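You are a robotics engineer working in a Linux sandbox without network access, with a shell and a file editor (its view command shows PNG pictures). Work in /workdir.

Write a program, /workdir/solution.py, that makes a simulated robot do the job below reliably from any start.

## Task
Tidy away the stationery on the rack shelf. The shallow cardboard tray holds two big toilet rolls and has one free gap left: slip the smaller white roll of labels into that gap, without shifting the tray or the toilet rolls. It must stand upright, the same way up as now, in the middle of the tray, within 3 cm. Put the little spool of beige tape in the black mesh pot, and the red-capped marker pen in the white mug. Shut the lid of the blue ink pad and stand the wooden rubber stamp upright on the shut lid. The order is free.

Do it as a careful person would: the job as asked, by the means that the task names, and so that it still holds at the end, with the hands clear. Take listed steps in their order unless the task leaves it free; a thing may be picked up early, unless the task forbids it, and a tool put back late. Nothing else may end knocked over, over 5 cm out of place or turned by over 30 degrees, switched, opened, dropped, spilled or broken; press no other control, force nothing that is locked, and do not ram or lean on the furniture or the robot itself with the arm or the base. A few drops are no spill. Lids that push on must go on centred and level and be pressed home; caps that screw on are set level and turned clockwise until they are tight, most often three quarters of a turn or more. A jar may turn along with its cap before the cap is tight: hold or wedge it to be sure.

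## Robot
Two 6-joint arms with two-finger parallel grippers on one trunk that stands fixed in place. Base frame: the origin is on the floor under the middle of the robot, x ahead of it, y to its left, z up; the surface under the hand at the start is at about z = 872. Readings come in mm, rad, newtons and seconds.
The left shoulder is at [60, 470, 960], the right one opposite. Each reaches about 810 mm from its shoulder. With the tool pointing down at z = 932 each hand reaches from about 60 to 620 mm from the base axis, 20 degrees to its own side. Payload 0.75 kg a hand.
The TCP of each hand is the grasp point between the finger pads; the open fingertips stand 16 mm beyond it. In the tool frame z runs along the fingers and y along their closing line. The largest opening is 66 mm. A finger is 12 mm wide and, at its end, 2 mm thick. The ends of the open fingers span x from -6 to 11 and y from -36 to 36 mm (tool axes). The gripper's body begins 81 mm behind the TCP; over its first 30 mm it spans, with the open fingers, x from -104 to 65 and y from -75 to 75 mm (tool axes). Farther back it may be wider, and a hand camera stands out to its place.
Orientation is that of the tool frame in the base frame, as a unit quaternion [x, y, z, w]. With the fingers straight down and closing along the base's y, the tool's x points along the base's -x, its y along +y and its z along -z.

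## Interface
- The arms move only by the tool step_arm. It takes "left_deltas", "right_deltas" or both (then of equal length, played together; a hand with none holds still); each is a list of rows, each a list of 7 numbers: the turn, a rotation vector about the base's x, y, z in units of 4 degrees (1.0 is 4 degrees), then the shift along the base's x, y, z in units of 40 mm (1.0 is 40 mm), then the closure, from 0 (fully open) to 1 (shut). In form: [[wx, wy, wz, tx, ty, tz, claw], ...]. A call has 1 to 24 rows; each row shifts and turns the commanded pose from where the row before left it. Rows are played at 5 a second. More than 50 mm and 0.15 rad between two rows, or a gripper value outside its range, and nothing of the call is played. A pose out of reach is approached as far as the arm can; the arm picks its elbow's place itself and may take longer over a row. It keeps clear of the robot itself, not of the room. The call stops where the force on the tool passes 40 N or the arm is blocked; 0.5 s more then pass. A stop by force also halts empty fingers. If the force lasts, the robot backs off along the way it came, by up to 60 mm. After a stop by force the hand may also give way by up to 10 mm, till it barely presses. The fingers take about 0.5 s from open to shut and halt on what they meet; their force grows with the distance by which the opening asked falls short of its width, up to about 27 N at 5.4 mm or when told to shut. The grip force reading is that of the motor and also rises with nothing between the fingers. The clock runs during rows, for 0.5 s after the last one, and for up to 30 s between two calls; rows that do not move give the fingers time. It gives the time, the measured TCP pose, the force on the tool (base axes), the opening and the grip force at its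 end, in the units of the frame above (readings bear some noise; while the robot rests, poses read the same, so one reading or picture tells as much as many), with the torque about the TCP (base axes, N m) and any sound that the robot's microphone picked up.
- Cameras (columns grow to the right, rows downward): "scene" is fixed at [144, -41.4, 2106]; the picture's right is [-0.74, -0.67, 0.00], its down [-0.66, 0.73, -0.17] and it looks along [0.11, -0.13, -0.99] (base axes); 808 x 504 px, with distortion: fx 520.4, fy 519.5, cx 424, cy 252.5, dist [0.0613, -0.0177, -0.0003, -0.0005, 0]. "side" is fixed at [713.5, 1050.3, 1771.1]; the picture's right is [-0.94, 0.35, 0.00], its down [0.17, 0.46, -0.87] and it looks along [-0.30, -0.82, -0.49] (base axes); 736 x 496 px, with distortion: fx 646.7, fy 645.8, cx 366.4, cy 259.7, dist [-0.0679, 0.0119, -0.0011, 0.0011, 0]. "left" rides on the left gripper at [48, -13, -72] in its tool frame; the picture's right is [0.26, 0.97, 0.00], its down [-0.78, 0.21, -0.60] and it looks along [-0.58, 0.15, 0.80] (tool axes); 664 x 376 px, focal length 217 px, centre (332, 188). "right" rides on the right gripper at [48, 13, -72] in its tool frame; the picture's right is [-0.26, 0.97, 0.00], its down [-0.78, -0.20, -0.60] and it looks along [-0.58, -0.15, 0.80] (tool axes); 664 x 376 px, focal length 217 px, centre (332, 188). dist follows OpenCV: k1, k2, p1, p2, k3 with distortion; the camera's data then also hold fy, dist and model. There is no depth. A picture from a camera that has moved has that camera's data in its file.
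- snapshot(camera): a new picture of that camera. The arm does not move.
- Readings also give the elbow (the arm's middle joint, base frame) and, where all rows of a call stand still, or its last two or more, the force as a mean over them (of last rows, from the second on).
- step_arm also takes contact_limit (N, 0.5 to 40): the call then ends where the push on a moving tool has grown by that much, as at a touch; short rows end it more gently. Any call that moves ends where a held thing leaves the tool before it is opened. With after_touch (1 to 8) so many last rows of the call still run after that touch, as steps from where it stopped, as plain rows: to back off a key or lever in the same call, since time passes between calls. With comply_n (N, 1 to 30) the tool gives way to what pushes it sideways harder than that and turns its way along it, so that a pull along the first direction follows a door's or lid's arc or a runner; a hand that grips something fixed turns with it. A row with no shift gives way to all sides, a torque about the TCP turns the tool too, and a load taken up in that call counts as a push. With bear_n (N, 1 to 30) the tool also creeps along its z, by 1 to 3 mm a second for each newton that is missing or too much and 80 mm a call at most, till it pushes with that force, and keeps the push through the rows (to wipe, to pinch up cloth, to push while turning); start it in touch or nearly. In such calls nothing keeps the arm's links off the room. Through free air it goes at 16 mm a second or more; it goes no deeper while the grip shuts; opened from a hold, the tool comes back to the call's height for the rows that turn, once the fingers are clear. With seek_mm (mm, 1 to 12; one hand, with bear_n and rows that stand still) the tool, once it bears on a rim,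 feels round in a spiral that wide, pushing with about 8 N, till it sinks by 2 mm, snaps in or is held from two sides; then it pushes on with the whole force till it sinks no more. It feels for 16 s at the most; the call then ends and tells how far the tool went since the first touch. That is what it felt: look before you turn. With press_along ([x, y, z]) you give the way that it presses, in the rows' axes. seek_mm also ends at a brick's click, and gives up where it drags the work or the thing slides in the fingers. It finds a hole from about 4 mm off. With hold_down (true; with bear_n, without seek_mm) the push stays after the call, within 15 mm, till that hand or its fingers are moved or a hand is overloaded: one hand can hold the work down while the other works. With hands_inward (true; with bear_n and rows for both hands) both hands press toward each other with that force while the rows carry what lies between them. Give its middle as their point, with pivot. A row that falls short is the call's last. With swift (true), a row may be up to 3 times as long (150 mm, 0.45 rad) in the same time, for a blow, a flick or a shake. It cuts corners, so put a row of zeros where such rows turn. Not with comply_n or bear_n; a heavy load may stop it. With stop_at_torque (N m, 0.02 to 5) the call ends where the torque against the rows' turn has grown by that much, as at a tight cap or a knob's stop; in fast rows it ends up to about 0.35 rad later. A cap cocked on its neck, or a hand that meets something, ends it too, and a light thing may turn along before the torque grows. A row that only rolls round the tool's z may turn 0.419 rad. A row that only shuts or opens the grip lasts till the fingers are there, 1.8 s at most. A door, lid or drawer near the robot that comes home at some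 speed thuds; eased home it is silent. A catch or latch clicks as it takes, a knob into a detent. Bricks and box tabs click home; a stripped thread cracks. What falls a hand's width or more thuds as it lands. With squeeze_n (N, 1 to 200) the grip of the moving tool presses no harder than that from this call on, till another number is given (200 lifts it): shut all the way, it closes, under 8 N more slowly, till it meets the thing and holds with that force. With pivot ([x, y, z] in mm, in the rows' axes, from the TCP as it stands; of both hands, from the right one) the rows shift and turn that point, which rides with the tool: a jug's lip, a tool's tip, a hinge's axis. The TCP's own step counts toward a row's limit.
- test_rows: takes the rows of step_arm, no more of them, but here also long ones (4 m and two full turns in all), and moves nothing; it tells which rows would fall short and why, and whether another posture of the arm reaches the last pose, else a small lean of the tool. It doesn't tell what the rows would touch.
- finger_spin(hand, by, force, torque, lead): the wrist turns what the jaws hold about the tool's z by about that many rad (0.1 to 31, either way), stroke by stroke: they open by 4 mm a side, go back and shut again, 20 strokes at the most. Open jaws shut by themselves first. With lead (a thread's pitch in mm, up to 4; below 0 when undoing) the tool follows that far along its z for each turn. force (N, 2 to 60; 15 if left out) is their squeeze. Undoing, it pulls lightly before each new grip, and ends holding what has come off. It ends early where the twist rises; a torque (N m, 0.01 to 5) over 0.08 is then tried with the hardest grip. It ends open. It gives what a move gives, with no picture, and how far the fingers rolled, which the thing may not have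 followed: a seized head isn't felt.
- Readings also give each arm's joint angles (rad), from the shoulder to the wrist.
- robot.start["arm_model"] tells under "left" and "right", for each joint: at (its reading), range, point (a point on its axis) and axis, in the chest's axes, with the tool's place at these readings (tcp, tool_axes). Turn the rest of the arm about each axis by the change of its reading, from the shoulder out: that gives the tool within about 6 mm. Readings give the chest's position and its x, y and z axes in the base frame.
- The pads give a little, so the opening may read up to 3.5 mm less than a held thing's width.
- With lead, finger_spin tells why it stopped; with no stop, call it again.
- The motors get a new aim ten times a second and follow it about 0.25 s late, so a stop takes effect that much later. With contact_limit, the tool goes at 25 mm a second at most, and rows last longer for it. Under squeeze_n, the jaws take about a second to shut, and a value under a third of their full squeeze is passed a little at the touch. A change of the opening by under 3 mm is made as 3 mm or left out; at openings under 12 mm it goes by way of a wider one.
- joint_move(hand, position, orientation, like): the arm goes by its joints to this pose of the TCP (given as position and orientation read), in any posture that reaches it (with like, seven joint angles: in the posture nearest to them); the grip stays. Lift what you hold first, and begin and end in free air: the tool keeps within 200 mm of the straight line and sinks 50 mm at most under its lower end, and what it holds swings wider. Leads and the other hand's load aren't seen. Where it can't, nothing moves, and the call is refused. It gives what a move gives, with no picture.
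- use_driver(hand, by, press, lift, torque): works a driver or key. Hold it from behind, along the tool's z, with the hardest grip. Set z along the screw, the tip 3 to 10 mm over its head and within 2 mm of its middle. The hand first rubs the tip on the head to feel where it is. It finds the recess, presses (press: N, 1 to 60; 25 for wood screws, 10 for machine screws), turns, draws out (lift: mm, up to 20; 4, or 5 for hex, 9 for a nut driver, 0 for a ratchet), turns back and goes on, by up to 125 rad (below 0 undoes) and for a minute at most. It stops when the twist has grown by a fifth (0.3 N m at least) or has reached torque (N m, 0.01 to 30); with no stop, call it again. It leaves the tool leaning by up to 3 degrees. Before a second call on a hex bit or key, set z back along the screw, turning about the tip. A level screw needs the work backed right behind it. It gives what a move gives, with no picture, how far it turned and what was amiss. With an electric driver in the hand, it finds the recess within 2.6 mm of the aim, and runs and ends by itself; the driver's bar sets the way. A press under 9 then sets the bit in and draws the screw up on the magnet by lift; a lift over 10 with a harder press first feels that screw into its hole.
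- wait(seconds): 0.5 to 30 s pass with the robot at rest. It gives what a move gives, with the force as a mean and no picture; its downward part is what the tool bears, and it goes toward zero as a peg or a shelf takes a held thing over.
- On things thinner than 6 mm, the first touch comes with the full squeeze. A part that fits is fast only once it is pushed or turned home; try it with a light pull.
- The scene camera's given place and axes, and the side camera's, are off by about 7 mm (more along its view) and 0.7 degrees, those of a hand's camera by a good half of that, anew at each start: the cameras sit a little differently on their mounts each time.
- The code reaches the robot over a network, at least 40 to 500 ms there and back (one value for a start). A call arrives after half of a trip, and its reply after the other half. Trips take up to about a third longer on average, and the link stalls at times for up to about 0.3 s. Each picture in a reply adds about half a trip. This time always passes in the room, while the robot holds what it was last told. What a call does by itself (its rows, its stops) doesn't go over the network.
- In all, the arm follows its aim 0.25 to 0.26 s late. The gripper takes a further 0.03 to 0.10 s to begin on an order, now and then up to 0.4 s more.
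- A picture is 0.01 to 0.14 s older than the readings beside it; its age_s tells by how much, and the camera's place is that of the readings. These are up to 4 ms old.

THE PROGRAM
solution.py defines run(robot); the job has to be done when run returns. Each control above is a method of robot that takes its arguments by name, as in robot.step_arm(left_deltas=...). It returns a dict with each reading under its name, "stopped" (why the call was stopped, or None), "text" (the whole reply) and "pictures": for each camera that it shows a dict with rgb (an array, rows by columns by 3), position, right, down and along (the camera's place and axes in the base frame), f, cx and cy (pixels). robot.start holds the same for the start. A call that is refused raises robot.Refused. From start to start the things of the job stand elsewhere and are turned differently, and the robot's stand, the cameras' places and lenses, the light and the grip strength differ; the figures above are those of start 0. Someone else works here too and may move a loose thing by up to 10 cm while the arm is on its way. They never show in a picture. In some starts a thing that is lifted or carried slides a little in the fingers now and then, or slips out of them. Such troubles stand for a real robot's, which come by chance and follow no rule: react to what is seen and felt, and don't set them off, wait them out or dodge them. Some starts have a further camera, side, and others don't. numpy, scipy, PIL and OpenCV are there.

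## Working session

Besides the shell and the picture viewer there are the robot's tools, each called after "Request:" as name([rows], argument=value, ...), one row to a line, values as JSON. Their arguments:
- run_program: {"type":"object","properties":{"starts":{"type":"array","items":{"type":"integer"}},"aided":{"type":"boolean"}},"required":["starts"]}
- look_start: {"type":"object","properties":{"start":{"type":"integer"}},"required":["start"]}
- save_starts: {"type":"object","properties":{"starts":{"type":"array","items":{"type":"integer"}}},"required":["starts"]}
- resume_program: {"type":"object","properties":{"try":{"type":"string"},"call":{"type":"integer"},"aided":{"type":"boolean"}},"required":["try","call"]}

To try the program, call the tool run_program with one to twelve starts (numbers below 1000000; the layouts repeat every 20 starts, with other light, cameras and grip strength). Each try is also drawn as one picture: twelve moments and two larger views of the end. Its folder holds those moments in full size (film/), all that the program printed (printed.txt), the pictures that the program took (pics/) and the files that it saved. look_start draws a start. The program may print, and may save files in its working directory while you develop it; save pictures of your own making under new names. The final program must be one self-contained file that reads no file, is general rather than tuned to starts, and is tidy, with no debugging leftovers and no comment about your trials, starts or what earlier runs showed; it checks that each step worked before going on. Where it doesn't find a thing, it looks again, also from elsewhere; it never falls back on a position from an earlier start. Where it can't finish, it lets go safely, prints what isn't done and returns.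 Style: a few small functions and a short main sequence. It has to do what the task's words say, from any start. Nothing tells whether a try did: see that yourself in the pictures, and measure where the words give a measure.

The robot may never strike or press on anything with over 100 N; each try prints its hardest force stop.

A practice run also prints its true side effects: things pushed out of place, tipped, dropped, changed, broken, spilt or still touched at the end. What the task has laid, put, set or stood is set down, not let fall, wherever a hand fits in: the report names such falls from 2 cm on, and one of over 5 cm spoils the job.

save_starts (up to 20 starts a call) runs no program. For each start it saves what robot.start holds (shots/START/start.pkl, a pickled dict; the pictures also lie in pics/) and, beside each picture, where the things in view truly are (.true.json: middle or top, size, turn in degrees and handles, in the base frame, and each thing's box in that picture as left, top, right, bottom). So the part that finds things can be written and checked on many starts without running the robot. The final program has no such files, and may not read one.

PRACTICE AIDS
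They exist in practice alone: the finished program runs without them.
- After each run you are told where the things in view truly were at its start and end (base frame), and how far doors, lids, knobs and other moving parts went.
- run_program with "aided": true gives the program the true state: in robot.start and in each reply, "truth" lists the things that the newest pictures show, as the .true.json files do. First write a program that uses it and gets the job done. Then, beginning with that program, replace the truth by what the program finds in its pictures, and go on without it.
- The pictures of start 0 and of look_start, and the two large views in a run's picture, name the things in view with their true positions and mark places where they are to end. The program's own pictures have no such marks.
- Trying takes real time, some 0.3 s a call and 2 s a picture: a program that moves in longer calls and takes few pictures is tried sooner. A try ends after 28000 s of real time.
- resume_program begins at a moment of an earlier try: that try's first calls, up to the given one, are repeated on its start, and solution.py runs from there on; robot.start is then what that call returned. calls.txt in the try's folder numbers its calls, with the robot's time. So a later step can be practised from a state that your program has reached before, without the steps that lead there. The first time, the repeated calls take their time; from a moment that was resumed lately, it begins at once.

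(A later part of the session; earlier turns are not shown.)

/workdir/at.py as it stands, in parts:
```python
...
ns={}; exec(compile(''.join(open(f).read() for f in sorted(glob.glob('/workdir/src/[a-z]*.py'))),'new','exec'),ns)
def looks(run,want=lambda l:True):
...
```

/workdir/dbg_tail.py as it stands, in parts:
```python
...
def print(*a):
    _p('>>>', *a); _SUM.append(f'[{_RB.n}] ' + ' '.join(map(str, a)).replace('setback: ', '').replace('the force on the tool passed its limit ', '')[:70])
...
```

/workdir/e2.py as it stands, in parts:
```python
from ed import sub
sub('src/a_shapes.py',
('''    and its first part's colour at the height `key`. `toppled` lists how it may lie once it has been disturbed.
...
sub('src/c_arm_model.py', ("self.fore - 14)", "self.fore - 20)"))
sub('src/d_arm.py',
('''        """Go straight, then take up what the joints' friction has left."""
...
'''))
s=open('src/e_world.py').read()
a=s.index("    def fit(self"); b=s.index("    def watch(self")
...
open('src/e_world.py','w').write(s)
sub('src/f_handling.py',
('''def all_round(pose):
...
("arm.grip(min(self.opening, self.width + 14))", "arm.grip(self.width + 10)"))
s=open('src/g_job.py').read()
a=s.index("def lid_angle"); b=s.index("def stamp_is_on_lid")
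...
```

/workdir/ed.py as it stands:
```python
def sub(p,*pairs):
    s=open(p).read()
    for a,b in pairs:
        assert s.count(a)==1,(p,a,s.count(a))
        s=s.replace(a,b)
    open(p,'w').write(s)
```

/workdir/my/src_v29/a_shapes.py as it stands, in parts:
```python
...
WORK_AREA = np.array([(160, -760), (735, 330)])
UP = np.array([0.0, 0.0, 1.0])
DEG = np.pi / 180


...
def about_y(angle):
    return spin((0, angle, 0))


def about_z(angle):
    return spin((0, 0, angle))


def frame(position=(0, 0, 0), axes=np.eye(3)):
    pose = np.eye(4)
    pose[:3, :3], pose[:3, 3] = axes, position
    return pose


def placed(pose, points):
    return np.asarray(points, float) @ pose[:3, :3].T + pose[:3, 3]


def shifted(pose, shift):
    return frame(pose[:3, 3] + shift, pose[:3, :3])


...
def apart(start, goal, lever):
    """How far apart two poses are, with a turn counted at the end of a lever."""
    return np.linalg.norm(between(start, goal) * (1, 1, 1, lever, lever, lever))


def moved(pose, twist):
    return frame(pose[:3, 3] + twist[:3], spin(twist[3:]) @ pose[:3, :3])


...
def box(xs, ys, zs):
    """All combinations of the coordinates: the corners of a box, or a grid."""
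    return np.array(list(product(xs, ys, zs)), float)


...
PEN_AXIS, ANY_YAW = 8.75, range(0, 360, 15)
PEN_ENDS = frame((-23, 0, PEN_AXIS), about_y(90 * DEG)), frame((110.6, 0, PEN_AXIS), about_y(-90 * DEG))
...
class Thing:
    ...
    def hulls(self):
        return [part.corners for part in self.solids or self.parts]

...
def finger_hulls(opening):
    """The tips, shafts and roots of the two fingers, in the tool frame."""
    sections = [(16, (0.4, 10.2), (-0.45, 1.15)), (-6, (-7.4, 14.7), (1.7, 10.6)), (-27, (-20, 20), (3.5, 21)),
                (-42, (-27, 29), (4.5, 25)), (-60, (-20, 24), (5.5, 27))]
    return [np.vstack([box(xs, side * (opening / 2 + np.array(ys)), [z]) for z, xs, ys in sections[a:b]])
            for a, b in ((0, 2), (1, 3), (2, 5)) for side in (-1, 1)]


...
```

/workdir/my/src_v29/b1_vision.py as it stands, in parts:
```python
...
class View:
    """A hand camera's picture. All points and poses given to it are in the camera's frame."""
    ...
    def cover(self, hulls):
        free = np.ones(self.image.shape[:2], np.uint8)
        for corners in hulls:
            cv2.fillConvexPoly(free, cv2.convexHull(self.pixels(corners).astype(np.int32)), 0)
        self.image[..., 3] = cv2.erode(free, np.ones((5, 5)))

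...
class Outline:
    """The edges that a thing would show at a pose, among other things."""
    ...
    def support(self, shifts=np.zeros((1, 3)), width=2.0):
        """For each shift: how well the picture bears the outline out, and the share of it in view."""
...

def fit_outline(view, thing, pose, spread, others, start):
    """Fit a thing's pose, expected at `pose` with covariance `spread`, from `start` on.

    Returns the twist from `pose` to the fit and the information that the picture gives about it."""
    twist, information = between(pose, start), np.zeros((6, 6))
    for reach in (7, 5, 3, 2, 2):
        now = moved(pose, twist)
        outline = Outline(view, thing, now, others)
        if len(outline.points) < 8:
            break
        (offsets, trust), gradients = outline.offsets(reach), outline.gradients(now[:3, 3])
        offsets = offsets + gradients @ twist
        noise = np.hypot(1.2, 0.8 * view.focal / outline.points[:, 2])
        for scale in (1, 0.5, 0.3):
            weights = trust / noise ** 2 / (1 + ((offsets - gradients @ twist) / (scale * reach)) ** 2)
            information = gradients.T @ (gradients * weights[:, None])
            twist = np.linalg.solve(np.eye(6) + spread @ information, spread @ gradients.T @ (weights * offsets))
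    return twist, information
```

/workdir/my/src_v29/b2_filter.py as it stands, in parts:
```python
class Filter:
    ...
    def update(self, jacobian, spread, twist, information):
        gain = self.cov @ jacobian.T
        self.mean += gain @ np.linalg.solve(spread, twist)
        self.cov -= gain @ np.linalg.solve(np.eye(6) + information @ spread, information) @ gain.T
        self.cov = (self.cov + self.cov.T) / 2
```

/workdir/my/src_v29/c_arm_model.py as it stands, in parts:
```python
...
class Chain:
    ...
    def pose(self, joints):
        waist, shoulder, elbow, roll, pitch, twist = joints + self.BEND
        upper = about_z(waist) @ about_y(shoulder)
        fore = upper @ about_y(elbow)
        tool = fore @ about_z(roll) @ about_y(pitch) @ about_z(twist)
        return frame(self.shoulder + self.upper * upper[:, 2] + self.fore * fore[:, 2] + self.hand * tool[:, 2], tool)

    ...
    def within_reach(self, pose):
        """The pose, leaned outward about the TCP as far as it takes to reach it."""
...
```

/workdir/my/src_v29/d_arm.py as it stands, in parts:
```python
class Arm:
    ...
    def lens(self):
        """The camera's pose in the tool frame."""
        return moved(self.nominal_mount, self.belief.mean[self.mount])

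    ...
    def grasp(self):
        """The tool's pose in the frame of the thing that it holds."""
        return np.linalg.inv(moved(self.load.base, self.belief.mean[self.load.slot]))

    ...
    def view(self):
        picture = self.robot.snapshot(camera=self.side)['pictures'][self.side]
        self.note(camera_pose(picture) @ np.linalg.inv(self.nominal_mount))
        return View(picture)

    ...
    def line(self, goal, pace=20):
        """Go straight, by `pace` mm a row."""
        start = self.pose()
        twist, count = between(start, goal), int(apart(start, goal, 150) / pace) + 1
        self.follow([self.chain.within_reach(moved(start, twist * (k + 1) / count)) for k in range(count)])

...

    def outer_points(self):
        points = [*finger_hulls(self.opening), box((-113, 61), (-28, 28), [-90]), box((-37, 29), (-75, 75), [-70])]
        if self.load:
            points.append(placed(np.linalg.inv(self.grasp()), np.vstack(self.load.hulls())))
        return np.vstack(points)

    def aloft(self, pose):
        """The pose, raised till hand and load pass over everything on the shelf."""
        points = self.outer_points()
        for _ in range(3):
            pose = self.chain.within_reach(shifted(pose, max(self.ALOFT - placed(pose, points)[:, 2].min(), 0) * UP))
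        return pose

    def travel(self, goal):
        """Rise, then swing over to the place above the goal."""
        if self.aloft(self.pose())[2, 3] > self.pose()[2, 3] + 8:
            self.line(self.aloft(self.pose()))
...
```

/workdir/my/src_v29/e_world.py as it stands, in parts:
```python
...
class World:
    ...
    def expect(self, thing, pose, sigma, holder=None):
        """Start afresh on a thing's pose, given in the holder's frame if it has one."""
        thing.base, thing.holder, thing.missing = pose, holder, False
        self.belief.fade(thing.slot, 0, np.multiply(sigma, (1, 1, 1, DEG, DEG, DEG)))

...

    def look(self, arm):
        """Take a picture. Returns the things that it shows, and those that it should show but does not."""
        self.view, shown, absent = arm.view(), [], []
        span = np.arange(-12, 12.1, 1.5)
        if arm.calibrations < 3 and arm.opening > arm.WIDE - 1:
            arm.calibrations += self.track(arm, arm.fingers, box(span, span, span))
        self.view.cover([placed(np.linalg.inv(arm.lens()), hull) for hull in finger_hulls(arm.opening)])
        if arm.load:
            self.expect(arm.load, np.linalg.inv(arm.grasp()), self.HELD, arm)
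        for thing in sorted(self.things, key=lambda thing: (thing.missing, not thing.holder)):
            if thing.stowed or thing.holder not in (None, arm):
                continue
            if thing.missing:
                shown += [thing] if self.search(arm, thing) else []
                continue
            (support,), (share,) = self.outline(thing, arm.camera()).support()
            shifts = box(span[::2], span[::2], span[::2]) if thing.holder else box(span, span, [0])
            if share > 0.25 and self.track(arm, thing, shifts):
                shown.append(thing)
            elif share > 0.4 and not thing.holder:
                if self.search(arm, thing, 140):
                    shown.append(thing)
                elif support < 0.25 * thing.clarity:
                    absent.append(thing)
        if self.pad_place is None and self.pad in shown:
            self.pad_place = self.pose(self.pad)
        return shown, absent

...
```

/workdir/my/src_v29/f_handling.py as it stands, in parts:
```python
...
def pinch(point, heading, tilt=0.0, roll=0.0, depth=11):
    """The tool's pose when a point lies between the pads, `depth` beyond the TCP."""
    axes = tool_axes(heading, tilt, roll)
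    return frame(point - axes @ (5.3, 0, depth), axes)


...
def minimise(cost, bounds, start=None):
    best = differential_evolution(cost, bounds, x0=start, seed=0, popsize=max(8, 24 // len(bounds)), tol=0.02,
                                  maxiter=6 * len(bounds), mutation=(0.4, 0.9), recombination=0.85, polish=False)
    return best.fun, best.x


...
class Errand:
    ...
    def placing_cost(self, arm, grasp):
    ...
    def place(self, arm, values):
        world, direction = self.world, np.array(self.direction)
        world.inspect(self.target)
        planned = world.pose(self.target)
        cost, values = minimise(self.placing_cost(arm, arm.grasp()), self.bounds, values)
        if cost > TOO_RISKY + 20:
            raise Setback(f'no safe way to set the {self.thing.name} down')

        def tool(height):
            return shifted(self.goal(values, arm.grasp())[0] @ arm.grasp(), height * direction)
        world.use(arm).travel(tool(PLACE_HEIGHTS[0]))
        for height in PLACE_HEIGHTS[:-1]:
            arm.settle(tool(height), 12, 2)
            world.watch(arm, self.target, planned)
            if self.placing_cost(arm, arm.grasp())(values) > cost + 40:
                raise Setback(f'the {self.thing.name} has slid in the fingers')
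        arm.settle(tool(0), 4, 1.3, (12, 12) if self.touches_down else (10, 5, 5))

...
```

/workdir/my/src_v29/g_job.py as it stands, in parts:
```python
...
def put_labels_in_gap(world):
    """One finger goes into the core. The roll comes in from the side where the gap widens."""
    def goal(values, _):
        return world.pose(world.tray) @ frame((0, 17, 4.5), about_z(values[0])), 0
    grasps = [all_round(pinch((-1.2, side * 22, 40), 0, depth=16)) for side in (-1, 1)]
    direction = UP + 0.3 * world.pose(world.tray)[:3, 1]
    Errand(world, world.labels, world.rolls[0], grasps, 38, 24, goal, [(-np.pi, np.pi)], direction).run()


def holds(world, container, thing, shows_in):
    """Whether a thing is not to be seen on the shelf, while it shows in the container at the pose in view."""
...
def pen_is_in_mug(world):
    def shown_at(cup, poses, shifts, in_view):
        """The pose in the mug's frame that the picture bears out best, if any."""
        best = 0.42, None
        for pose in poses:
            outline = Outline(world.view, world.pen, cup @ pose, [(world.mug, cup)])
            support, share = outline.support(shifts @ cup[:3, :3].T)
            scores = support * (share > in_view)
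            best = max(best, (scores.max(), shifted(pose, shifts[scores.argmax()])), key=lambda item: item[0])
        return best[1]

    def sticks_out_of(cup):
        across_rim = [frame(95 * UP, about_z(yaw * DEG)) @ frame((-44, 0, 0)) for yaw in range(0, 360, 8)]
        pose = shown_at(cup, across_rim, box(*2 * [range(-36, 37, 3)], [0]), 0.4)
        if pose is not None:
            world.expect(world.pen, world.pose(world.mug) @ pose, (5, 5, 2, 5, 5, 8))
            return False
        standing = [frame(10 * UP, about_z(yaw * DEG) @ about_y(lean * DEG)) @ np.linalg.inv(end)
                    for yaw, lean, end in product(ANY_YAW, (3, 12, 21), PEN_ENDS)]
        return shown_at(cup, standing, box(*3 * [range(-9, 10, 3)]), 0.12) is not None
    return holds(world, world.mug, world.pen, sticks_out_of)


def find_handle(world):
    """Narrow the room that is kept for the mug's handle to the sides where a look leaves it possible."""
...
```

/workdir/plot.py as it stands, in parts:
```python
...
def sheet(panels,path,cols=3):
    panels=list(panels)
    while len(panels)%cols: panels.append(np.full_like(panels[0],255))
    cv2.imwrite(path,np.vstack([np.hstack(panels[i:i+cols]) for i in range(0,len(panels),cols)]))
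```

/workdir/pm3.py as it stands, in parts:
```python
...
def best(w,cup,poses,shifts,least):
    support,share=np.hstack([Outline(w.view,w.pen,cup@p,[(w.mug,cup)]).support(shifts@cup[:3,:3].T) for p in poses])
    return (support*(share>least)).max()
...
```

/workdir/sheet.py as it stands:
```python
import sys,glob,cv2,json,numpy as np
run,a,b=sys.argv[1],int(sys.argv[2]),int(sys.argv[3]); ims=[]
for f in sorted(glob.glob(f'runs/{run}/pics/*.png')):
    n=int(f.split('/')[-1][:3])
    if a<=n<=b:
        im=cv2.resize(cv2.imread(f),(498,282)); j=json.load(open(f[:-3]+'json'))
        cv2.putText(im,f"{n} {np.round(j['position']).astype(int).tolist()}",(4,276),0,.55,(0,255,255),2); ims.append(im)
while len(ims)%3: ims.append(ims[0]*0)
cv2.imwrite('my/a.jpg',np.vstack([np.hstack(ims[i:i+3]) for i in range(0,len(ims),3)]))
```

Request:
run_program(starts=[219,216], aided=true)

```text
start 219: the program ran to its end; ended at 475 s after 215 calls; force stops 0; side effects: none; picture: runs/033_start219/film.png
truly, at the start (base frame, mm): label roll middle [271.0, -324.0, 898.0], turned -76.0 degrees; delivery tray top [470.0, -281.0, 876.0], turned -90.0 degrees; tape roll on its spool middle [283.0, -183.0, 893.0], turned -133.0 degrees; pen pot middle [547.0, -25.0, 921.0], turned -87.0 degrees; marker pen middle [341.0, -551.0, 881.0], turned 8.0 degrees; mug middle [601.0, -554.0, 919.0], turned 118.0 degrees; ink pad lid middle [421.0, 86.0, 916.0], turned to 100.2 degrees (shut 0.0, open 180.0); rubber stamp middle [311.0, -67.0, 911.0], turned 108.0 degrees; ink pad middle [414.0, 135.0, 879.0], turned -172.0 degrees; toilet roll middle [470.0, -371.0, 925.0], turned -90.0 degrees; cardboard tray middle [470.0, -281.0, 887.0], turned -90.0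 degrees; toilet roll middle [470.0, -191.0, 925.0], turned -90.0 degrees; day pad pack middle [660.0, -281.0, 914.0], turned -87.0 degrees
truly, at the end (base frame, mm): label roll middle [444.0, -282.0, 902.0], turned -69.0 degrees; delivery tray top [470.0, -281.0, 876.0], turned -90.0 degrees; tape roll on its spool middle [555.0, -20.0, 897.0], turned -30.0 degrees; pen pot middle [547.0, -25.0, 921.0], turned -87.0 degrees; marker pen middle [607.0, -569.0, 946.0], turned 27.0 degrees; mug middle [601.0, -554.0, 919.0], turned 118.0 degrees; ink pad lid middle [414.0, 135.0, 887.0], turned to -0.0 degrees (shut 0.0, open 180.0); rubber stamp middle [415.0, 135.0, 928.0], turned -172.0 degrees; ink pad middle [414.0, 135.0, 879.0], turned -172.0 degrees; toilet roll middle [470.0, -371.0, 925.0], turned -90.0 degrees; cardboard tray middle [470.0, -281.0, 887.0], turned -90.0 degrees; toilet roll middle [470.0, -191.0, 925.0], turned -90.0 degrees
truly, parts that move: ink pad lid turns from 0 (shut) to 180 (open) degrees: 100.2 at the start, -0 to 100.2 on the way, -0 at the end; bench scale tare button slides from 0 (shut) to 2 (open) mm: -0 at the start, -0 to -0 on the way, -0 at the end; green flask flip lid turns from 0 (shut) to 125 (open) degrees: 0.6 at the start, 0.6 to 0.6 on the way, 0.6 at the end; green flask lock ring turns from 0 (shut) to 120 (open) degrees: 0 at the start, 0 to 0 on the way, 0 at the end; green flask button slides from 0 (shut) to 3 (open) mm: -0 at the start, -0 to -0 on the way, -0 at the end; scanner power switch turns from -10 (shut) to 10 (open) degrees: -10 at the start, -10 to -10 on the way, -10 at the end
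[46] the label roll has slipped out of the fingers; [46] the label roll has to be taken again; [215] all done | real 381

start 216: the program ran to its end; ended at 432 s after 210 calls; force stops 0; side effects: none; picture: runs/033_start216/film.png
truly, at the start (base frame, mm): label roll middle [295.0, -281.0, 898.0], turned 67.0 degrees; delivery tray top [448.0, -250.0, 876.0], turned -90.0 degrees; tape roll on its spool middle [283.0, -173.0, 893.0], turned -163.0 degrees; pen pot middle [528.0, -30.0, 921.0], turned -90.0 degrees; marker pen middle [324.0, -415.0, 881.0], turned 96.0 degrees; mug middle [583.0, -497.0, 919.0], turned 142.0 degrees; ink pad lid middle [478.0, 80.0, 916.0], turned to 100.2 degrees (shut 0.0, open 180.0); rubber stamp middle [288.0, 33.0, 911.0], turned 76.0 degrees; ink pad middle [430.0, 90.0, 879.0], turned -101.0 degrees; toilet roll middle [448.0, -160.0, 925.0], turned -90.0 degrees; toilet roll middle [448.0, -340.0, 925.0], turned -90.0 degrees; cardboard tray middle [448.0, -250.0, 887.0], turned -90.0 degrees; family pad pack middle [597.0, 285.0, 924.0], turned -93.0 degrees; day pad pack middle [638.0, -251.0, 914.0], turned -87.0 degrees; long pad pack middle [637.0, -106.0, 913.0], turned -92.0 degrees
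truly, at the end (base frame, mm): label roll middle [432.0, -251.0, 902.0], turned 43.0 degrees; delivery tray top [448.0, -250.0, 876.0], turned -90.0 degrees; tape roll on its spool middle [521.0, -26.0, 896.0], turned -37.0 degrees; pen pot middle [528.0, -30.0, 921.0], turned -90.0 degrees; marker pen middle [594.0, -527.0, 946.0], turned 81.0 degrees; mug middle [583.0, -497.0, 919.0], turned 142.0 degrees; ink pad lid middle [430.0, 90.0, 887.0], turned to -0.0 degrees (shut 0.0, open 180.0); rubber stamp middle [428.0, 90.0, 928.0], turned 79.0 degrees; ink pad middle [430.0, 90.0, 879.0], turned -101.0 degrees; toilet roll middle [448.0, -340.0, 925.0], turned -90.0 degrees; cardboard tray middle [448.0, -250.0, 887.0], turned -90.0 degrees; toilet roll middle [448.0, -160.0, 925.0], turned -90.0 degrees; family pad pack middle [597.0, 285.0, 924.0], turned -93.0 degrees
truly, parts that move: ink pad lid turns from 0 (shut) to 180 (open) degrees: 100.2 at the start, -0 to 100.2 on the way, -0 at the end; bench scale tare button slides from 0 (shut) to 2 (open) mm: -0 at the start, -0 to -0 on the way, -0 at the end; scanner power switch turns from -10 (shut) to 10 (open) degrees: -10 at the start, -10 to -10 on the way, -10 at the end; black flask flip lid turns from 0 (shut) to 125 (open) degrees: 0.5 at the start, 0.5 to 0.5 on the way, 0.5 at the end
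[210] all done | real 354
```

```bash
cd /workdir && python sheet.py 030_start216 202 240; cat runs/030_start216/printed.txt | head -5
```

```text
setback: the mug is not to be seen
setback: the mug is not to be seen
setback: not found: marker pen
setback: not found: marker pen
not done: the pen is not in the mug
```

View /workdir/my/a.jpg

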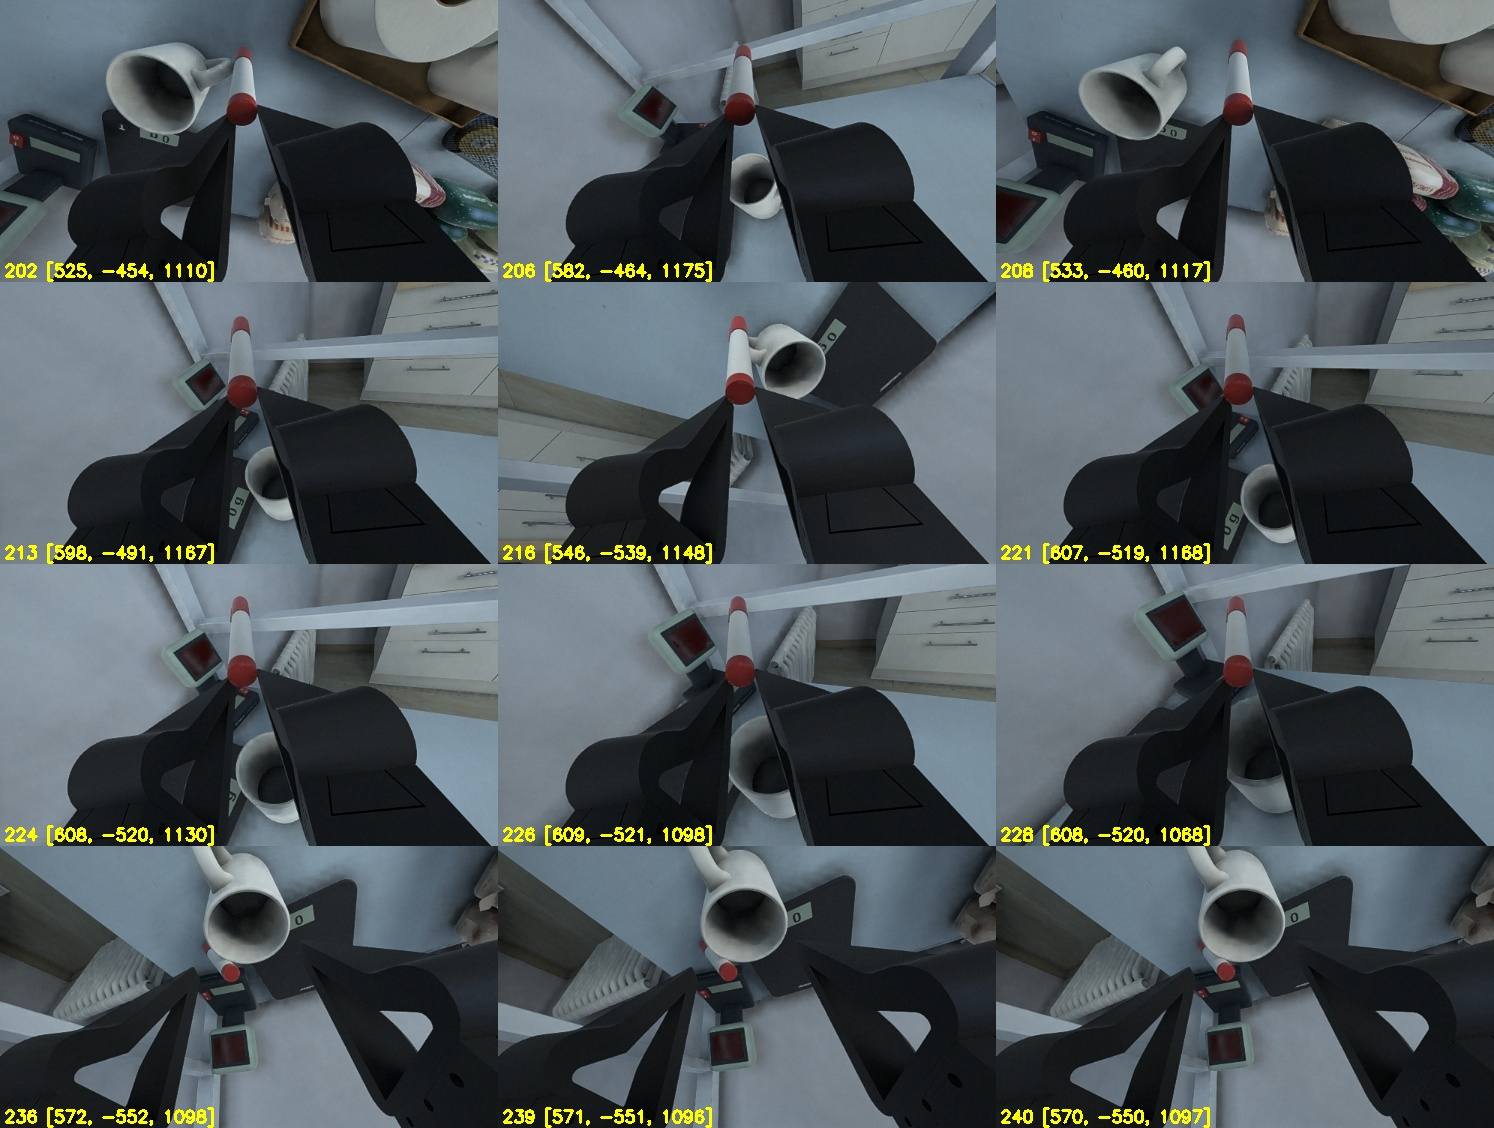

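```bash
cd /workdir && python sheet.py 030_start216 182 199; grep -A22 "== marker" runs/033_start216/dbg.txt | cut -c1-200 | head -24
```

```text
== marker pen: right tool z [ -1.  14. -99.] q [  -4.   -8.  134.    9.   53. -104.] (3s)
[160] r3 [ 318. -462.  949.] w65 3s: toil .63/.5 ink  .78/.5@0 mark .77/1.0 stam .71/.6
        T mark [ 324. -415.  881.] tilt 0/0 err [-8.1 -3.1 -0.3] | mug [ 598. -509.  919.] tilt 0/0 err [-9.6 -3.3  0.3]
   [161] grip 32 -> 32.4
[163] r3 [ 321. -464.  917.] w32 1s: ink  .77/.4@0 mark .76/1.0 stam .67/.5
        T mark [ 324. -415.  881.] tilt 0/0 err [-8.2 -3.3 -0.2] | mug [ 598. -509.  919.] tilt 0/0 err [-9.6 -3.3  0.3]
   [164] settle x1 err [ 0.1 -0.5 -0.1] F[1. 0. 6.]
   [166] settle x1 err [-0.2 -0.9 -0.2] F[ 2. -2.  8.]
[167] r3 [ 319. -465.  891.] w32 1s: ink  .54/.4@0 mark .75/1.0
        T mark [ 324. -415.  881.] tilt 0/0 err [-8.3 -3.7 -0.2] | mug [ 598. -509.  919.] tilt 0/0 err [-9.6 -3.3  0.3]
   [168] grip 0 -> 15.7
[170] r3 [ 318. -465.  905.] w16 1s: mark .64/.5 ink  .70/.4@0 stam .60/.4
        T mark [ 323. -415.  895.] tilt 1/2 err [-8.4 -4.7  0.9] | mug [ 598. -509.  919.] tilt 0/0 err [-9.6 -3.3  0.3]
[173] r3 [ 567. -444. 1039.] w15 1s: toil .69/.3 mug .56/1.0 mesh .55/.3
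        T mark [ 612. -414. 1022.] tilt 9/10 err [-8.7 -4.4  1.6] | mug [ 598. -509.  919.] tilt 0/0 err [-8.6 -2.7  0.3]
      plan 7.6 [-1.41, 0.14, -0.05, 0.06, -0.01, 2.42]
   [175] settle x1 err [1.  0.6 0.5] F[-5. -3.  2.]
[176] r3 [ 583. -519. 1111.] w15 1s: mark .59/.5 mug .58/.4
        T mark [ 595. -516. 1061.] tilt 81/82 err [-9.2 -3.2  3.8] | mug [ 598. -509.  919.] tilt 0/0 err [-8.4 -3.   0.3]
   [177] settle x1 err [-0.7  0.5  0.4] F[3. 3. 5.]
[178] r3 [ 582. -519. 1073.] w15 1s: mark .53/.4 mug .52/.4
        T mark [ 595. -517. 1023.] tilt 82/83 err [-9.7 -3.3  4.1] | mug [ 598. -509.  919.] tilt 0/0 err [-8.3 -3.   0.3]
   [179] settle x1 err [1.3 0.1 1.1] F[3. 2. 5.]
```

View /workdir/my/a.jpg

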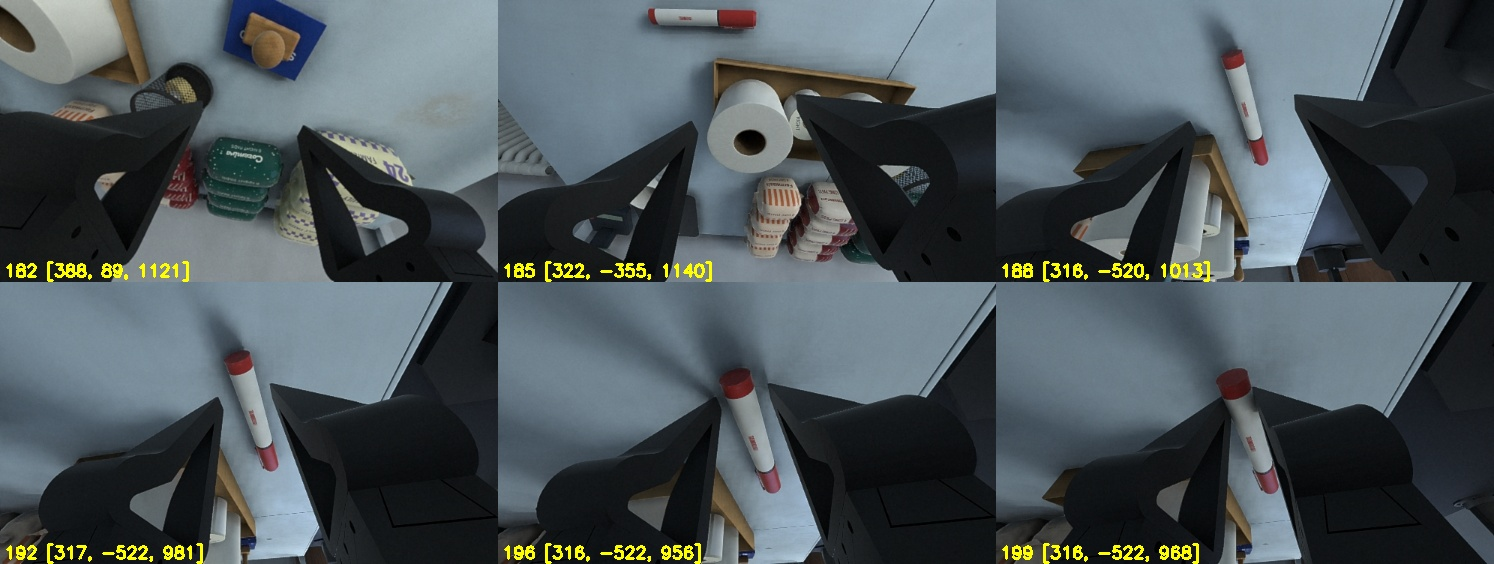

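```bash
cd /workdir && export OMP_NUM_THREADS=1
cat > lb.py <<'E'
from at import *
import glob,sys
R=[]
for run in sorted(glob.glob('runs/02[349]_*')+glob.glob('runs/033_*')+[f for p in sys.argv[1:] for f in glob.glob(f'runs/{p}_*')]):
    run=run[5:]; g=None; first=None; done=0
    for n,w,arm,T in looks(run,lambda l:l['n']<110):
        if arm.load is w.labels:
            g=arm.grasp(); tool=arm.pose(); tray=w.pose(w.tray); done=0
            first=first if first is not None else g
        elif g is not None and not w.labels.missing:
            done+=1
            if done==3:
                p=(np.linalg.inv(w.pose(w.tray))@w.pose(w.labels))[:3,3]
                if abs(p[1])<40:
                    inward=-(tool[:3,:3]@g[:3,:3].T@np.r_[g[:2,3],0]); inward=tray[:3,:3].T@inward/np.linalg.norm(inward)
                    tip=ns['placed'](g,[(5.3,0,16)])[0]; lat=(g[:3,:3].T@-tip)[0]
                    R.append((run[2:3]+run[-3:],52-ns['placed'](first,[(5.3,0,16)])[0][2],52-tip[2],lat,p[1]-17,inward[1]))
                    break
                g=first=None
R.sort(key=lambda r:r[2])
print('run depth0 depth lateral dy inward')
print(' | '.join('%s %.1f %.1f %.1f %.0f %.1f'%r for r in R))
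E
python lb.py
```

```text
run depth0 depth lateral dy inward
3219 7.0 3.3 -0.8 10 1.0 | 9209 11.9 7.3 -0.9 1 1.0 | 3102 12.1 8.5 -1.0 1 1.0 | 3216 12.7 8.8 0.7 -0 -0.9 | 3115 13.1 10.1 -0.4 1 1.0 | 3119 10.8 10.8 -1.7 0 1.0 | 9200 12.2 11.5 -1.3 7 1.0 | 3104 11.4 11.6 -1.6 -1 -0.8 | 4110 11.6 11.8 -1.3 -0 -0.8 | 4111 11.7 11.9 -1.3 1 -0.9 | 3101 11.6 11.9 -2.3 0 1.0 | 9206 12.0 11.9 -0.2 0 -1.0 | 4105 11.7 12.0 -1.5 0 -0.8 | 9208 11.8 12.0 -1.4 1 1.0 | 9201 12.1 12.1 -1.8 -0 -0.9 | 9202 12.0 12.1 -1.8 3 1.0 | 9204 11.9 12.2 -1.5 -1 -0.9 | 4113 12.4 12.3 -1.7 4 1.0 | 3116 12.1 12.3 -1.5 -1 -0.8 | 9203 12.2 12.5 -1.5 -3 -0.9 | 9207 12.5 12.5 -1.4 1 -1.0 | 4112 12.0 12.6 -1.6 -4 -0.8 | 3118 12.8 12.6 -2.1 -2 -1.0 | 4108 12.5 12.7 -1.5 -2 -0.9 | 4107 12.7 12.8 -1.2 -2 -1.0 | 4100 12.6 12.8 -1.1 -2 -0.8 | 4109 12.6 12.9 -1.3 5 1.0 | 4106 12.8 12.9 -1.3 -4 -0.9 | 4114 12.6 12.9 -1.7 -0 -0.9 | 3117 12.8 13.1 -1.4 -1 -0.8 | 9205 12.5 13.1 -1.6 -5 -0.8 | 3103 12.9 13.3 -1.7 2 1.0 | 3100 13.3 13.6 -1.5 -4 -0.8
```

```bash
cd /workdir && awk '/^== label/{c++} c==2' runs/033_start219/dbg.txt | head -36 | sed -E 's/ \| toil.*//' | cut -c1-120
```

```text
(no output)
```

```bash
cd /workdir && grep -A36 "^== label" runs/033_start219/dbg.txt | sed -E 's/ \| toil.*//' | cut -c1-110
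```

```text
== label roll: right tool z [  -0.    0. -100.] q [ 29. -10. 128.   3.  62. 119.] (2s)
[23] r3 [ 292. -332.  988.] w66 1s: labe .70/1.0 mark .84/.8
        T labe [ 271. -324.  898.] tilt 0/0 err [-0.1 -2.1  0.1]
   [24] grip 38 -> 38.0
[26] r3 [ 294. -330.  954.] w38 1s: labe .68/.8 mark .81/.5
        T labe [ 271. -324.  898.] tilt 0/0 err [-0.2 -1.7  0.1]
   [27] settle x1 err [-0.3 -0.5  0. ] F[ 0. -1.  5.]
   [29] settle x1 err [ 0.2  0.5 -0.6] F[2. 0. 7.]
[30] r3 [ 293. -330.  928.] w38 1s: labe .59/.7 mark .78/.5
        T labe [ 271. -324.  898.] tilt 0/0 err [-0.2 -1.5  0.1]
   [31] grip 0 -> 24.6
[33] r3 [ 293. -330.  942.] w23 1s: labe .59/.6 mark .76/.4
        T labe [ 272. -324.  902.] tilt 0/2 err [ 0.2 -0.8  5.1]
[36] r3 [ 457. -442. 1076.] w22 1s: labe .46/.7 toil .73/.7 mark .70/.9
        T labe [ 444. -457. 1037.] tilt 1/1 err [ 0.1 -0.8  1.4]
      plan 30.2 [-1.39]
   [38] settle x1 err [-0.5 -1.1  0.2] F[16.  8.  4.]
[39] r3 [ 439. -286. 1053.] w22 1s: labe .50/.6 toil .51/.3
        T labe [ 418. -284. 1013.] tilt 1/0 err [ 0.1 -0.6  0.6]
   [40] settle x1 err [-0.8  1.9  0. ] F[1. 1. 6.]
[41] r3 [ 451. -282. 1016.] w22 1s: labe .56/.6
        T labe [ 430. -281.  976.] tilt 1/0 err [0.2 0.1 1.2]
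   [42] settle x1 err [-0.1 -0.7 -0.7] F[2. 2. 5.]
[43] r3 [ 462. -285.  981.] w22 1s: labe .58/.6 toil .48/.3
        T labe [ 441. -283.  941.] tilt 1/0 err [-0.1 -0.2  1.2]
   [44] settle x1 err [-1.4  0.4 -0.5] F[2. 1. 5.]
[45] r3 [ 469. -284.  953.] w22 1s: labe .59/.4 toil .43/.3 toil .45/.3
        T labe [ 448. -282.  913.] tilt 1/1 err [ 0.1 -0.5  1. ]
   [46] t=91.1 stopped in row 5 (right hand): the held thing left the tool; the commanded pose is now the meas
>>> setback: the label roll has slipped out of the fingers
>>> setback: the label roll has to be taken again
   [47] grip 12.0 -> 12.0
   [50] grip 66.0 -> 65.9
[52] r3 [ 454. -365. 1078.] w66 8s: toil .79/1.0 toil .73/.3 mug .54/1.0 mark .75/1.0 labe .68/.7
        T labe [ 444. -282.  902.] tilt 0/18 err [ 1.  -1.8 14.9]
[54] r3 [ 451. -186. 1076.] w66 4s: toil .69/.5 toil .70/1.0 labe .63/.8 mesh .75/.4 mark .80/.6
        T labe [ 444. -282.  902.] tilt 0/0 err [-1.2 -1.8  0. ]
```

```bash
cd /workdir && export OMP_NUM_THREADS=1; cat > q2.py <<'E'
from at import *
import json,cv2
globals().update({k:ns[k] for k in 'placed frame Outline UP shifted box View fit_outline moved pinch finger_hulls DEG about_z'.split()})
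for n,w,arm,T in looks('033_start219',lambda l:l['n']==33): pass
def pic(run,n):
    j=json.load(open(f'runs/{run}/pics/{n:03d}_right.json')); j['rgb']=cv2.imread(f'runs/{run}/pics/{n:03d}_right.png')[:,:,::-1]; return j
for n,side,op in ((38,1,38),(42,1,24),(70,-1,38),(73,-1,24),(84,-1,24),(89,-1,24)):
    v=View(pic('030_start219',n)); v.cover([placed(np.linalg.inv(arm.lens()),h) for h in finger_hulls(op)]); best=None
    for side in (1,-1):
        g=pinch((-1.2,side*22,40),0,depth=16); P=np.linalg.inv(g@arm.lens())
        sp=np.diag(np.square([3,3,3,.03,.03,.03])); tw,_=fit_outline(v,w.labels,P,sp,[],P); Q=moved(P,tw)
        s=Outline(v,w.labels,Q).support()[0][0]; G=np.linalg.inv(arm.lens()@Q); tip=placed(G,[(5.3,0,16)])[0]
        if best is None or s>best[0]: best=(round(s,2),side,'depth %.1f lateral %.1f radial %.1f'%(52-tip[2],(G[:3,:3].T@-tip)[0],np.hypot(*tip[:2])))
    print(n,best)
E
python q2.py
```

```text
38 (np.float64(0.61), 1, 'depth 11.9 lateral -0.4 radial 22.3')
42 (np.float64(0.6), 1, 'depth 12.3 lateral -1.4 radial 20.5')
70 (np.float64(0.56), -1, 'depth 12.5 lateral -2.1 radial 21.7')
73 (np.float64(0.44), -1, 'depth 13.6 lateral -1.8 radial 19.4')
84 (np.float64(0.22), -1, 'depth 14.2 lateral -1.3 radial 19.8')
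89 (np.float64(0.1), -1, 'depth 14.0 lateral -1.3 radial 19.6')
```

```bash
cd /workdir && export OMP_NUM_THREADS=1; python - <<'E'
from ed import sub
sub('src/b1_vision.py',
('''def fit_outline(view,''','''def best_pose(view, thing, poses, shifts, in_view, others=()):
    """The best support among these poses, each with these shifts and that share in view, and the pose that has it."""
    best = -1, None
    for pose in poses:
        support, share = Outline(view, thing, pose, others).support(shifts)
        scores = support * (share > in_view)
        if scores.max() > best[0]:
            best = scores.max(), shifted(pose, shifts[scores.argmax()])
    return best


def fit_outline(view,'''))
sub('src/g_job.py',
('''    def shown_at(cup, poses, shifts, in_view):
        """The pose in the mug's frame that the picture bears out best, if any."""
        best = 0.42, None
        for pose in poses:
            outline = Outline(world.view, world.pen, cup @ pose, [(world.mug, cup)])
            support, share = outline.support(shifts @ cup[:3, :3].T)
            scores = support * (share > in_view)
            best = max(best, (scores.max(), shifted(pose, shifts[scores.argmax()])), key=lambda item: item[0])
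        return best[1]

    def sticks_out_of(cup):
        across_rim = [frame(95 * UP, about_z(yaw * DEG)) @ frame((-44, 0, 0)) for yaw in range(0, 360, 8)]
        pose = shown_at(cup, across_rim, box(*2 * [range(-36, 37, 3)], [0]), 0.4)
        if pose is not None:
            world.expect(world.pen, world.pose(world.mug) @ pose, (5, 5, 2, 5, 5, 8))
            return False
        standing = [frame(10 * UP, about_z(yaw * DEG) @ about_y(lean * DEG)) @ np.linalg.inv(end)
                    for yaw, lean, end in product(ANY_YAW, (3, 12, 21), PEN_ENDS)]
        return shown_at(cup, standing, box(*3 * [range(-9, 10, 3)]), 0.12) is not None
    return holds(world, world.mug, world.pen, sticks_out_of)
''','''    def sticks_out_of(cup):
        def best(poses, shifts, in_view):
            return best_pose(world.view, world.pen, cup @ poses, shifts @ cup[:3, :3].T, in_view, [(world.mug, cup)])
        support, pose = best(across_rim, box(*2 * [range(-36, 37, 3)], [0]), 0.4)
        if support > 0.42:
            world.expect(world.pen, world.pose(world.mug) @ np.linalg.inv(cup) @ pose, (5, 5, 2, 5, 5, 8))
            return False
        return best(standing, box(*3 * [range(-9, 10, 3)]), 0.12)[0] > 0.42
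    across_rim = [frame(95 * UP, about_z(yaw * DEG)) @ frame((-44, 0, 0)) for yaw in range(0, 360, 8)]
    standing = [frame(10 * UP, about_z(yaw * DEG) @ about_y(lean * DEG)) @ np.linalg.inv(end)
                for yaw, lean, end in product(ANY_YAW, (3, 12, 21), PEN_ENDS)]
    return holds(world, world.mug, world.pen, sticks_out_of)
'''),
("pinch((-1.2, side * 22, 40), 0, depth=16)","pinch((-1.2, side * 22, 41.5), 0, depth=16)"),
('''"""One finger goes into the core. The roll comes in from the side where the gap widens."""''',
 '''"""One finger goes into the core, not so deep that it wedges. The roll comes in where the gap widens."""'''))
sub('src/e_world.py',
('''    def look(self, arm):
''','''    def pose_in_hand(self, arm):
        """The load's pose in the tool frame: as before, unless the picture shows it swung round the closing line."""
        held, lens, shifts = np.linalg.inv(arm.grasp()), arm.lens(), box(*3 * [range(-6, 7, 3)])
        poses = [np.linalg.inv(lens) @ frame(PADS, about_y(angle * DEG)) @ shifted(held, -PADS)
                 for angle in (0, *range(-132, -11, 6), *range(12, 133, 6))]
        before, _ = best_pose(self.view, arm.load, poses[:1], shifts, 0.25)
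        support, swung = best_pose(self.view, arm.load, poses[1:], shifts, 0.4)
        return lens @ swung if support > max(self.HINTED * arm.load.clarity, before + 0.15) else held

    def look(self, arm):
'''),
("self.expect(arm.load, np.linalg.inv(arm.grasp()), self.HELD, arm)","self.expect(arm.load, self.pose_in_hand(arm), self.HELD, arm)"))
sub('src/a_shapes.py',
("UP = np.array([0.0, 0.0, 1.0])\n","UP = np.array([0.0, 0.0, 1.0])\nPADS = np.array([5.3, 0.0, 9.0])  # the middle between the finger pads, in the tool frame\n"))
sub('src/d_arm.py',
('''    def outer_points(self):
        points = [*finger_hulls(self.opening), box((-113, 61), (-28, 28), [-90]), box((-37, 29), (-75, 75), [-70])]
        if self.load:
            points.append(placed(np.linalg.inv(self.grasp()), np.vstack(self.load.hulls())))
        return np.vstack(points)

    def aloft(self, pose):
        """The pose, raised till hand and load pass over everything on the shelf."""
        points = self.outer_points()
        for _ in range(3):
            pose = self.chain.within_reach(shifted(pose, max(self.ALOFT - placed(pose, points)[:, 2].min(), 0) * UP))
        return pose
''','''    def aloft(self, pose):
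        """The pose, raised till hand and load pass over everything on the shelf, even if the load swings down."""
        points = [*finger_hulls(self.opening), box((-113, 61), (-28, 28), [-90]), box((-37, 29), (-75, 75), [-70])]
        load = placed(np.linalg.inv(self.grasp()), np.vstack(self.load.hulls())) if self.load else PADS[None]
        points, swing = np.vstack([*points, load]), np.linalg.norm((load - PADS)[:, ::2], axis=1).max()
        for _ in range(3):
            lowest = min(placed(pose, points)[:, 2].min(), placed(pose, PADS)[2] - swing + 15)
            pose = self.chain.within_reach(shifted(pose, max(self.ALOFT - lowest, 0) * UP))
        return pose
'''))
sub('src/f_handling.py',
('''        planned = world.pose(self.target)
        cost, values = minimise(self.placing_cost(arm, arm.grasp()), self.bounds, values)
''','''        planned, grasp = world.pose(self.target), arm.grasp()
        cost, values = minimise(self.placing_cost(arm, grasp), self.bounds, values)
'''),
("            if self.placing_cost(arm, arm.grasp())(values) > cost + 40:","            if apart(grasp, arm.grasp(), 60) > 20 or self.placing_cost(arm, arm.grasp())(values) > cost + 40:"))
E
grep -n "outer_points" src/*.py dbg_tail.py; awk 'length>120' src/*.py
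cat > sw.py <<'E'
from at import *
import json,cv2,glob,time
globals().update({k:ns[k] for k in 'placed frame Outline UP shifted box View best_pose finger_hulls DEG about_y PADS apart'.split()})
def scores(w,arm):
    held,lens,shifts=np.linalg.inv(arm.grasp()),arm.lens(),box(*3*[range(-6,7,3)])
    poses=[np.linalg.inv(lens)@frame(PADS,about_y(a*DEG))@shifted(held,-PADS) for a in (0,*range(-132,-11,6),*range(12,133,6))]
    b,_=best_pose(w.view,arm.load,poses[:1],shifts,.25); s,p=best_pose(w.view,arm.load,poses[1:],shifts,.4)
    return b,s,np.degrees(ns['between'](held,lens@p)[4])
def pic(run,n):
    j=json.load(open(f'runs/{run}/pics/{n:03d}_right.json')); j['rgb']=cv2.imread(f'runs/{run}/pics/{n:03d}_right.png')[:,:,::-1]; return j
for n,w,arm,T in looks('033_start216',lambda l:l['n']==170): pass
for n in (199,202,206,208,213,216,221,224,226,228):
    w.view=View(pic('030_start216',n)); w.view.cover([placed(np.linalg.inv(arm.lens()),h) for h in finger_hulls(16)])
    t0=time.time(); print(n,'%.2f %.2f %.0f'%scores(w,arm),end=' | ')
print(time.time()-t0); R={}
for run in sorted(glob.glob('runs/02[349]_*')):
    for n,w,arm,T in looks(run[5:],lambda l:l['load'] is not None):
        R.setdefault(arm.load.name,[]).append((*scores(w,arm),run[-3:],n,arm.load.clarity))
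for k,r in R.items():
    print(k,len(r),'own pct',np.percentile([x[0] for x in r],[5,25,50]),'worst',' '.join('%.2f/%.2f@%.0f(%s:%d)'%x[:5] for x in sorted(r,key=lambda x:max(.62*x[5],x[0]+.15)-x[1])[:4]))
E
time python sw.py
```

```text
199 0.59 0.31 12 | 202 0.14 0.34 90 | 206 0.13 0.21 -126 | 208 0.13 0.33 90 | 213 0.14 0.28 48 | 216 0.14 0.40 96 | 221 0.14 0.24 42 | 224 0.14 0.31 48 | 226 0.13 0.27 96 | 228 0.11 0.27 96 | 0.15377402305603027
label roll 186 own pct [0.09 0.14 0.19] worst 0.37/0.53@-12(101:33) 0.40/0.55@-12(100:36) 0.37/0.48@-12(115:26) 0.19/0.43@-12(101:36)
tape spool 186 own pct [0.53 0.59 0.64] worst 0.53/0.52@-12(107:74) 0.57/0.53@-12(207:80) 0.61/0.55@-12(107:72) 0.71/0.64@-12(100:70)
stamp 192 own pct [0.57 0.64 0.69] worst 0.51/0.52@-12(114:146) 0.62/0.62@-12(106:125) 0.66/0.63@-12(106:122) 0.66/0.63@-12(206:155)
marker pen 251 own pct [0.28 0.33 0.4 ] worst 0.28/0.52@54(100:211) 0.49/0.65@84(100:278) 0.25/0.50@-126(117:186) 0.49/0.63@84(100:290)
real	2m7.933s
user	2m1.493s
sys	0m1.576s
```

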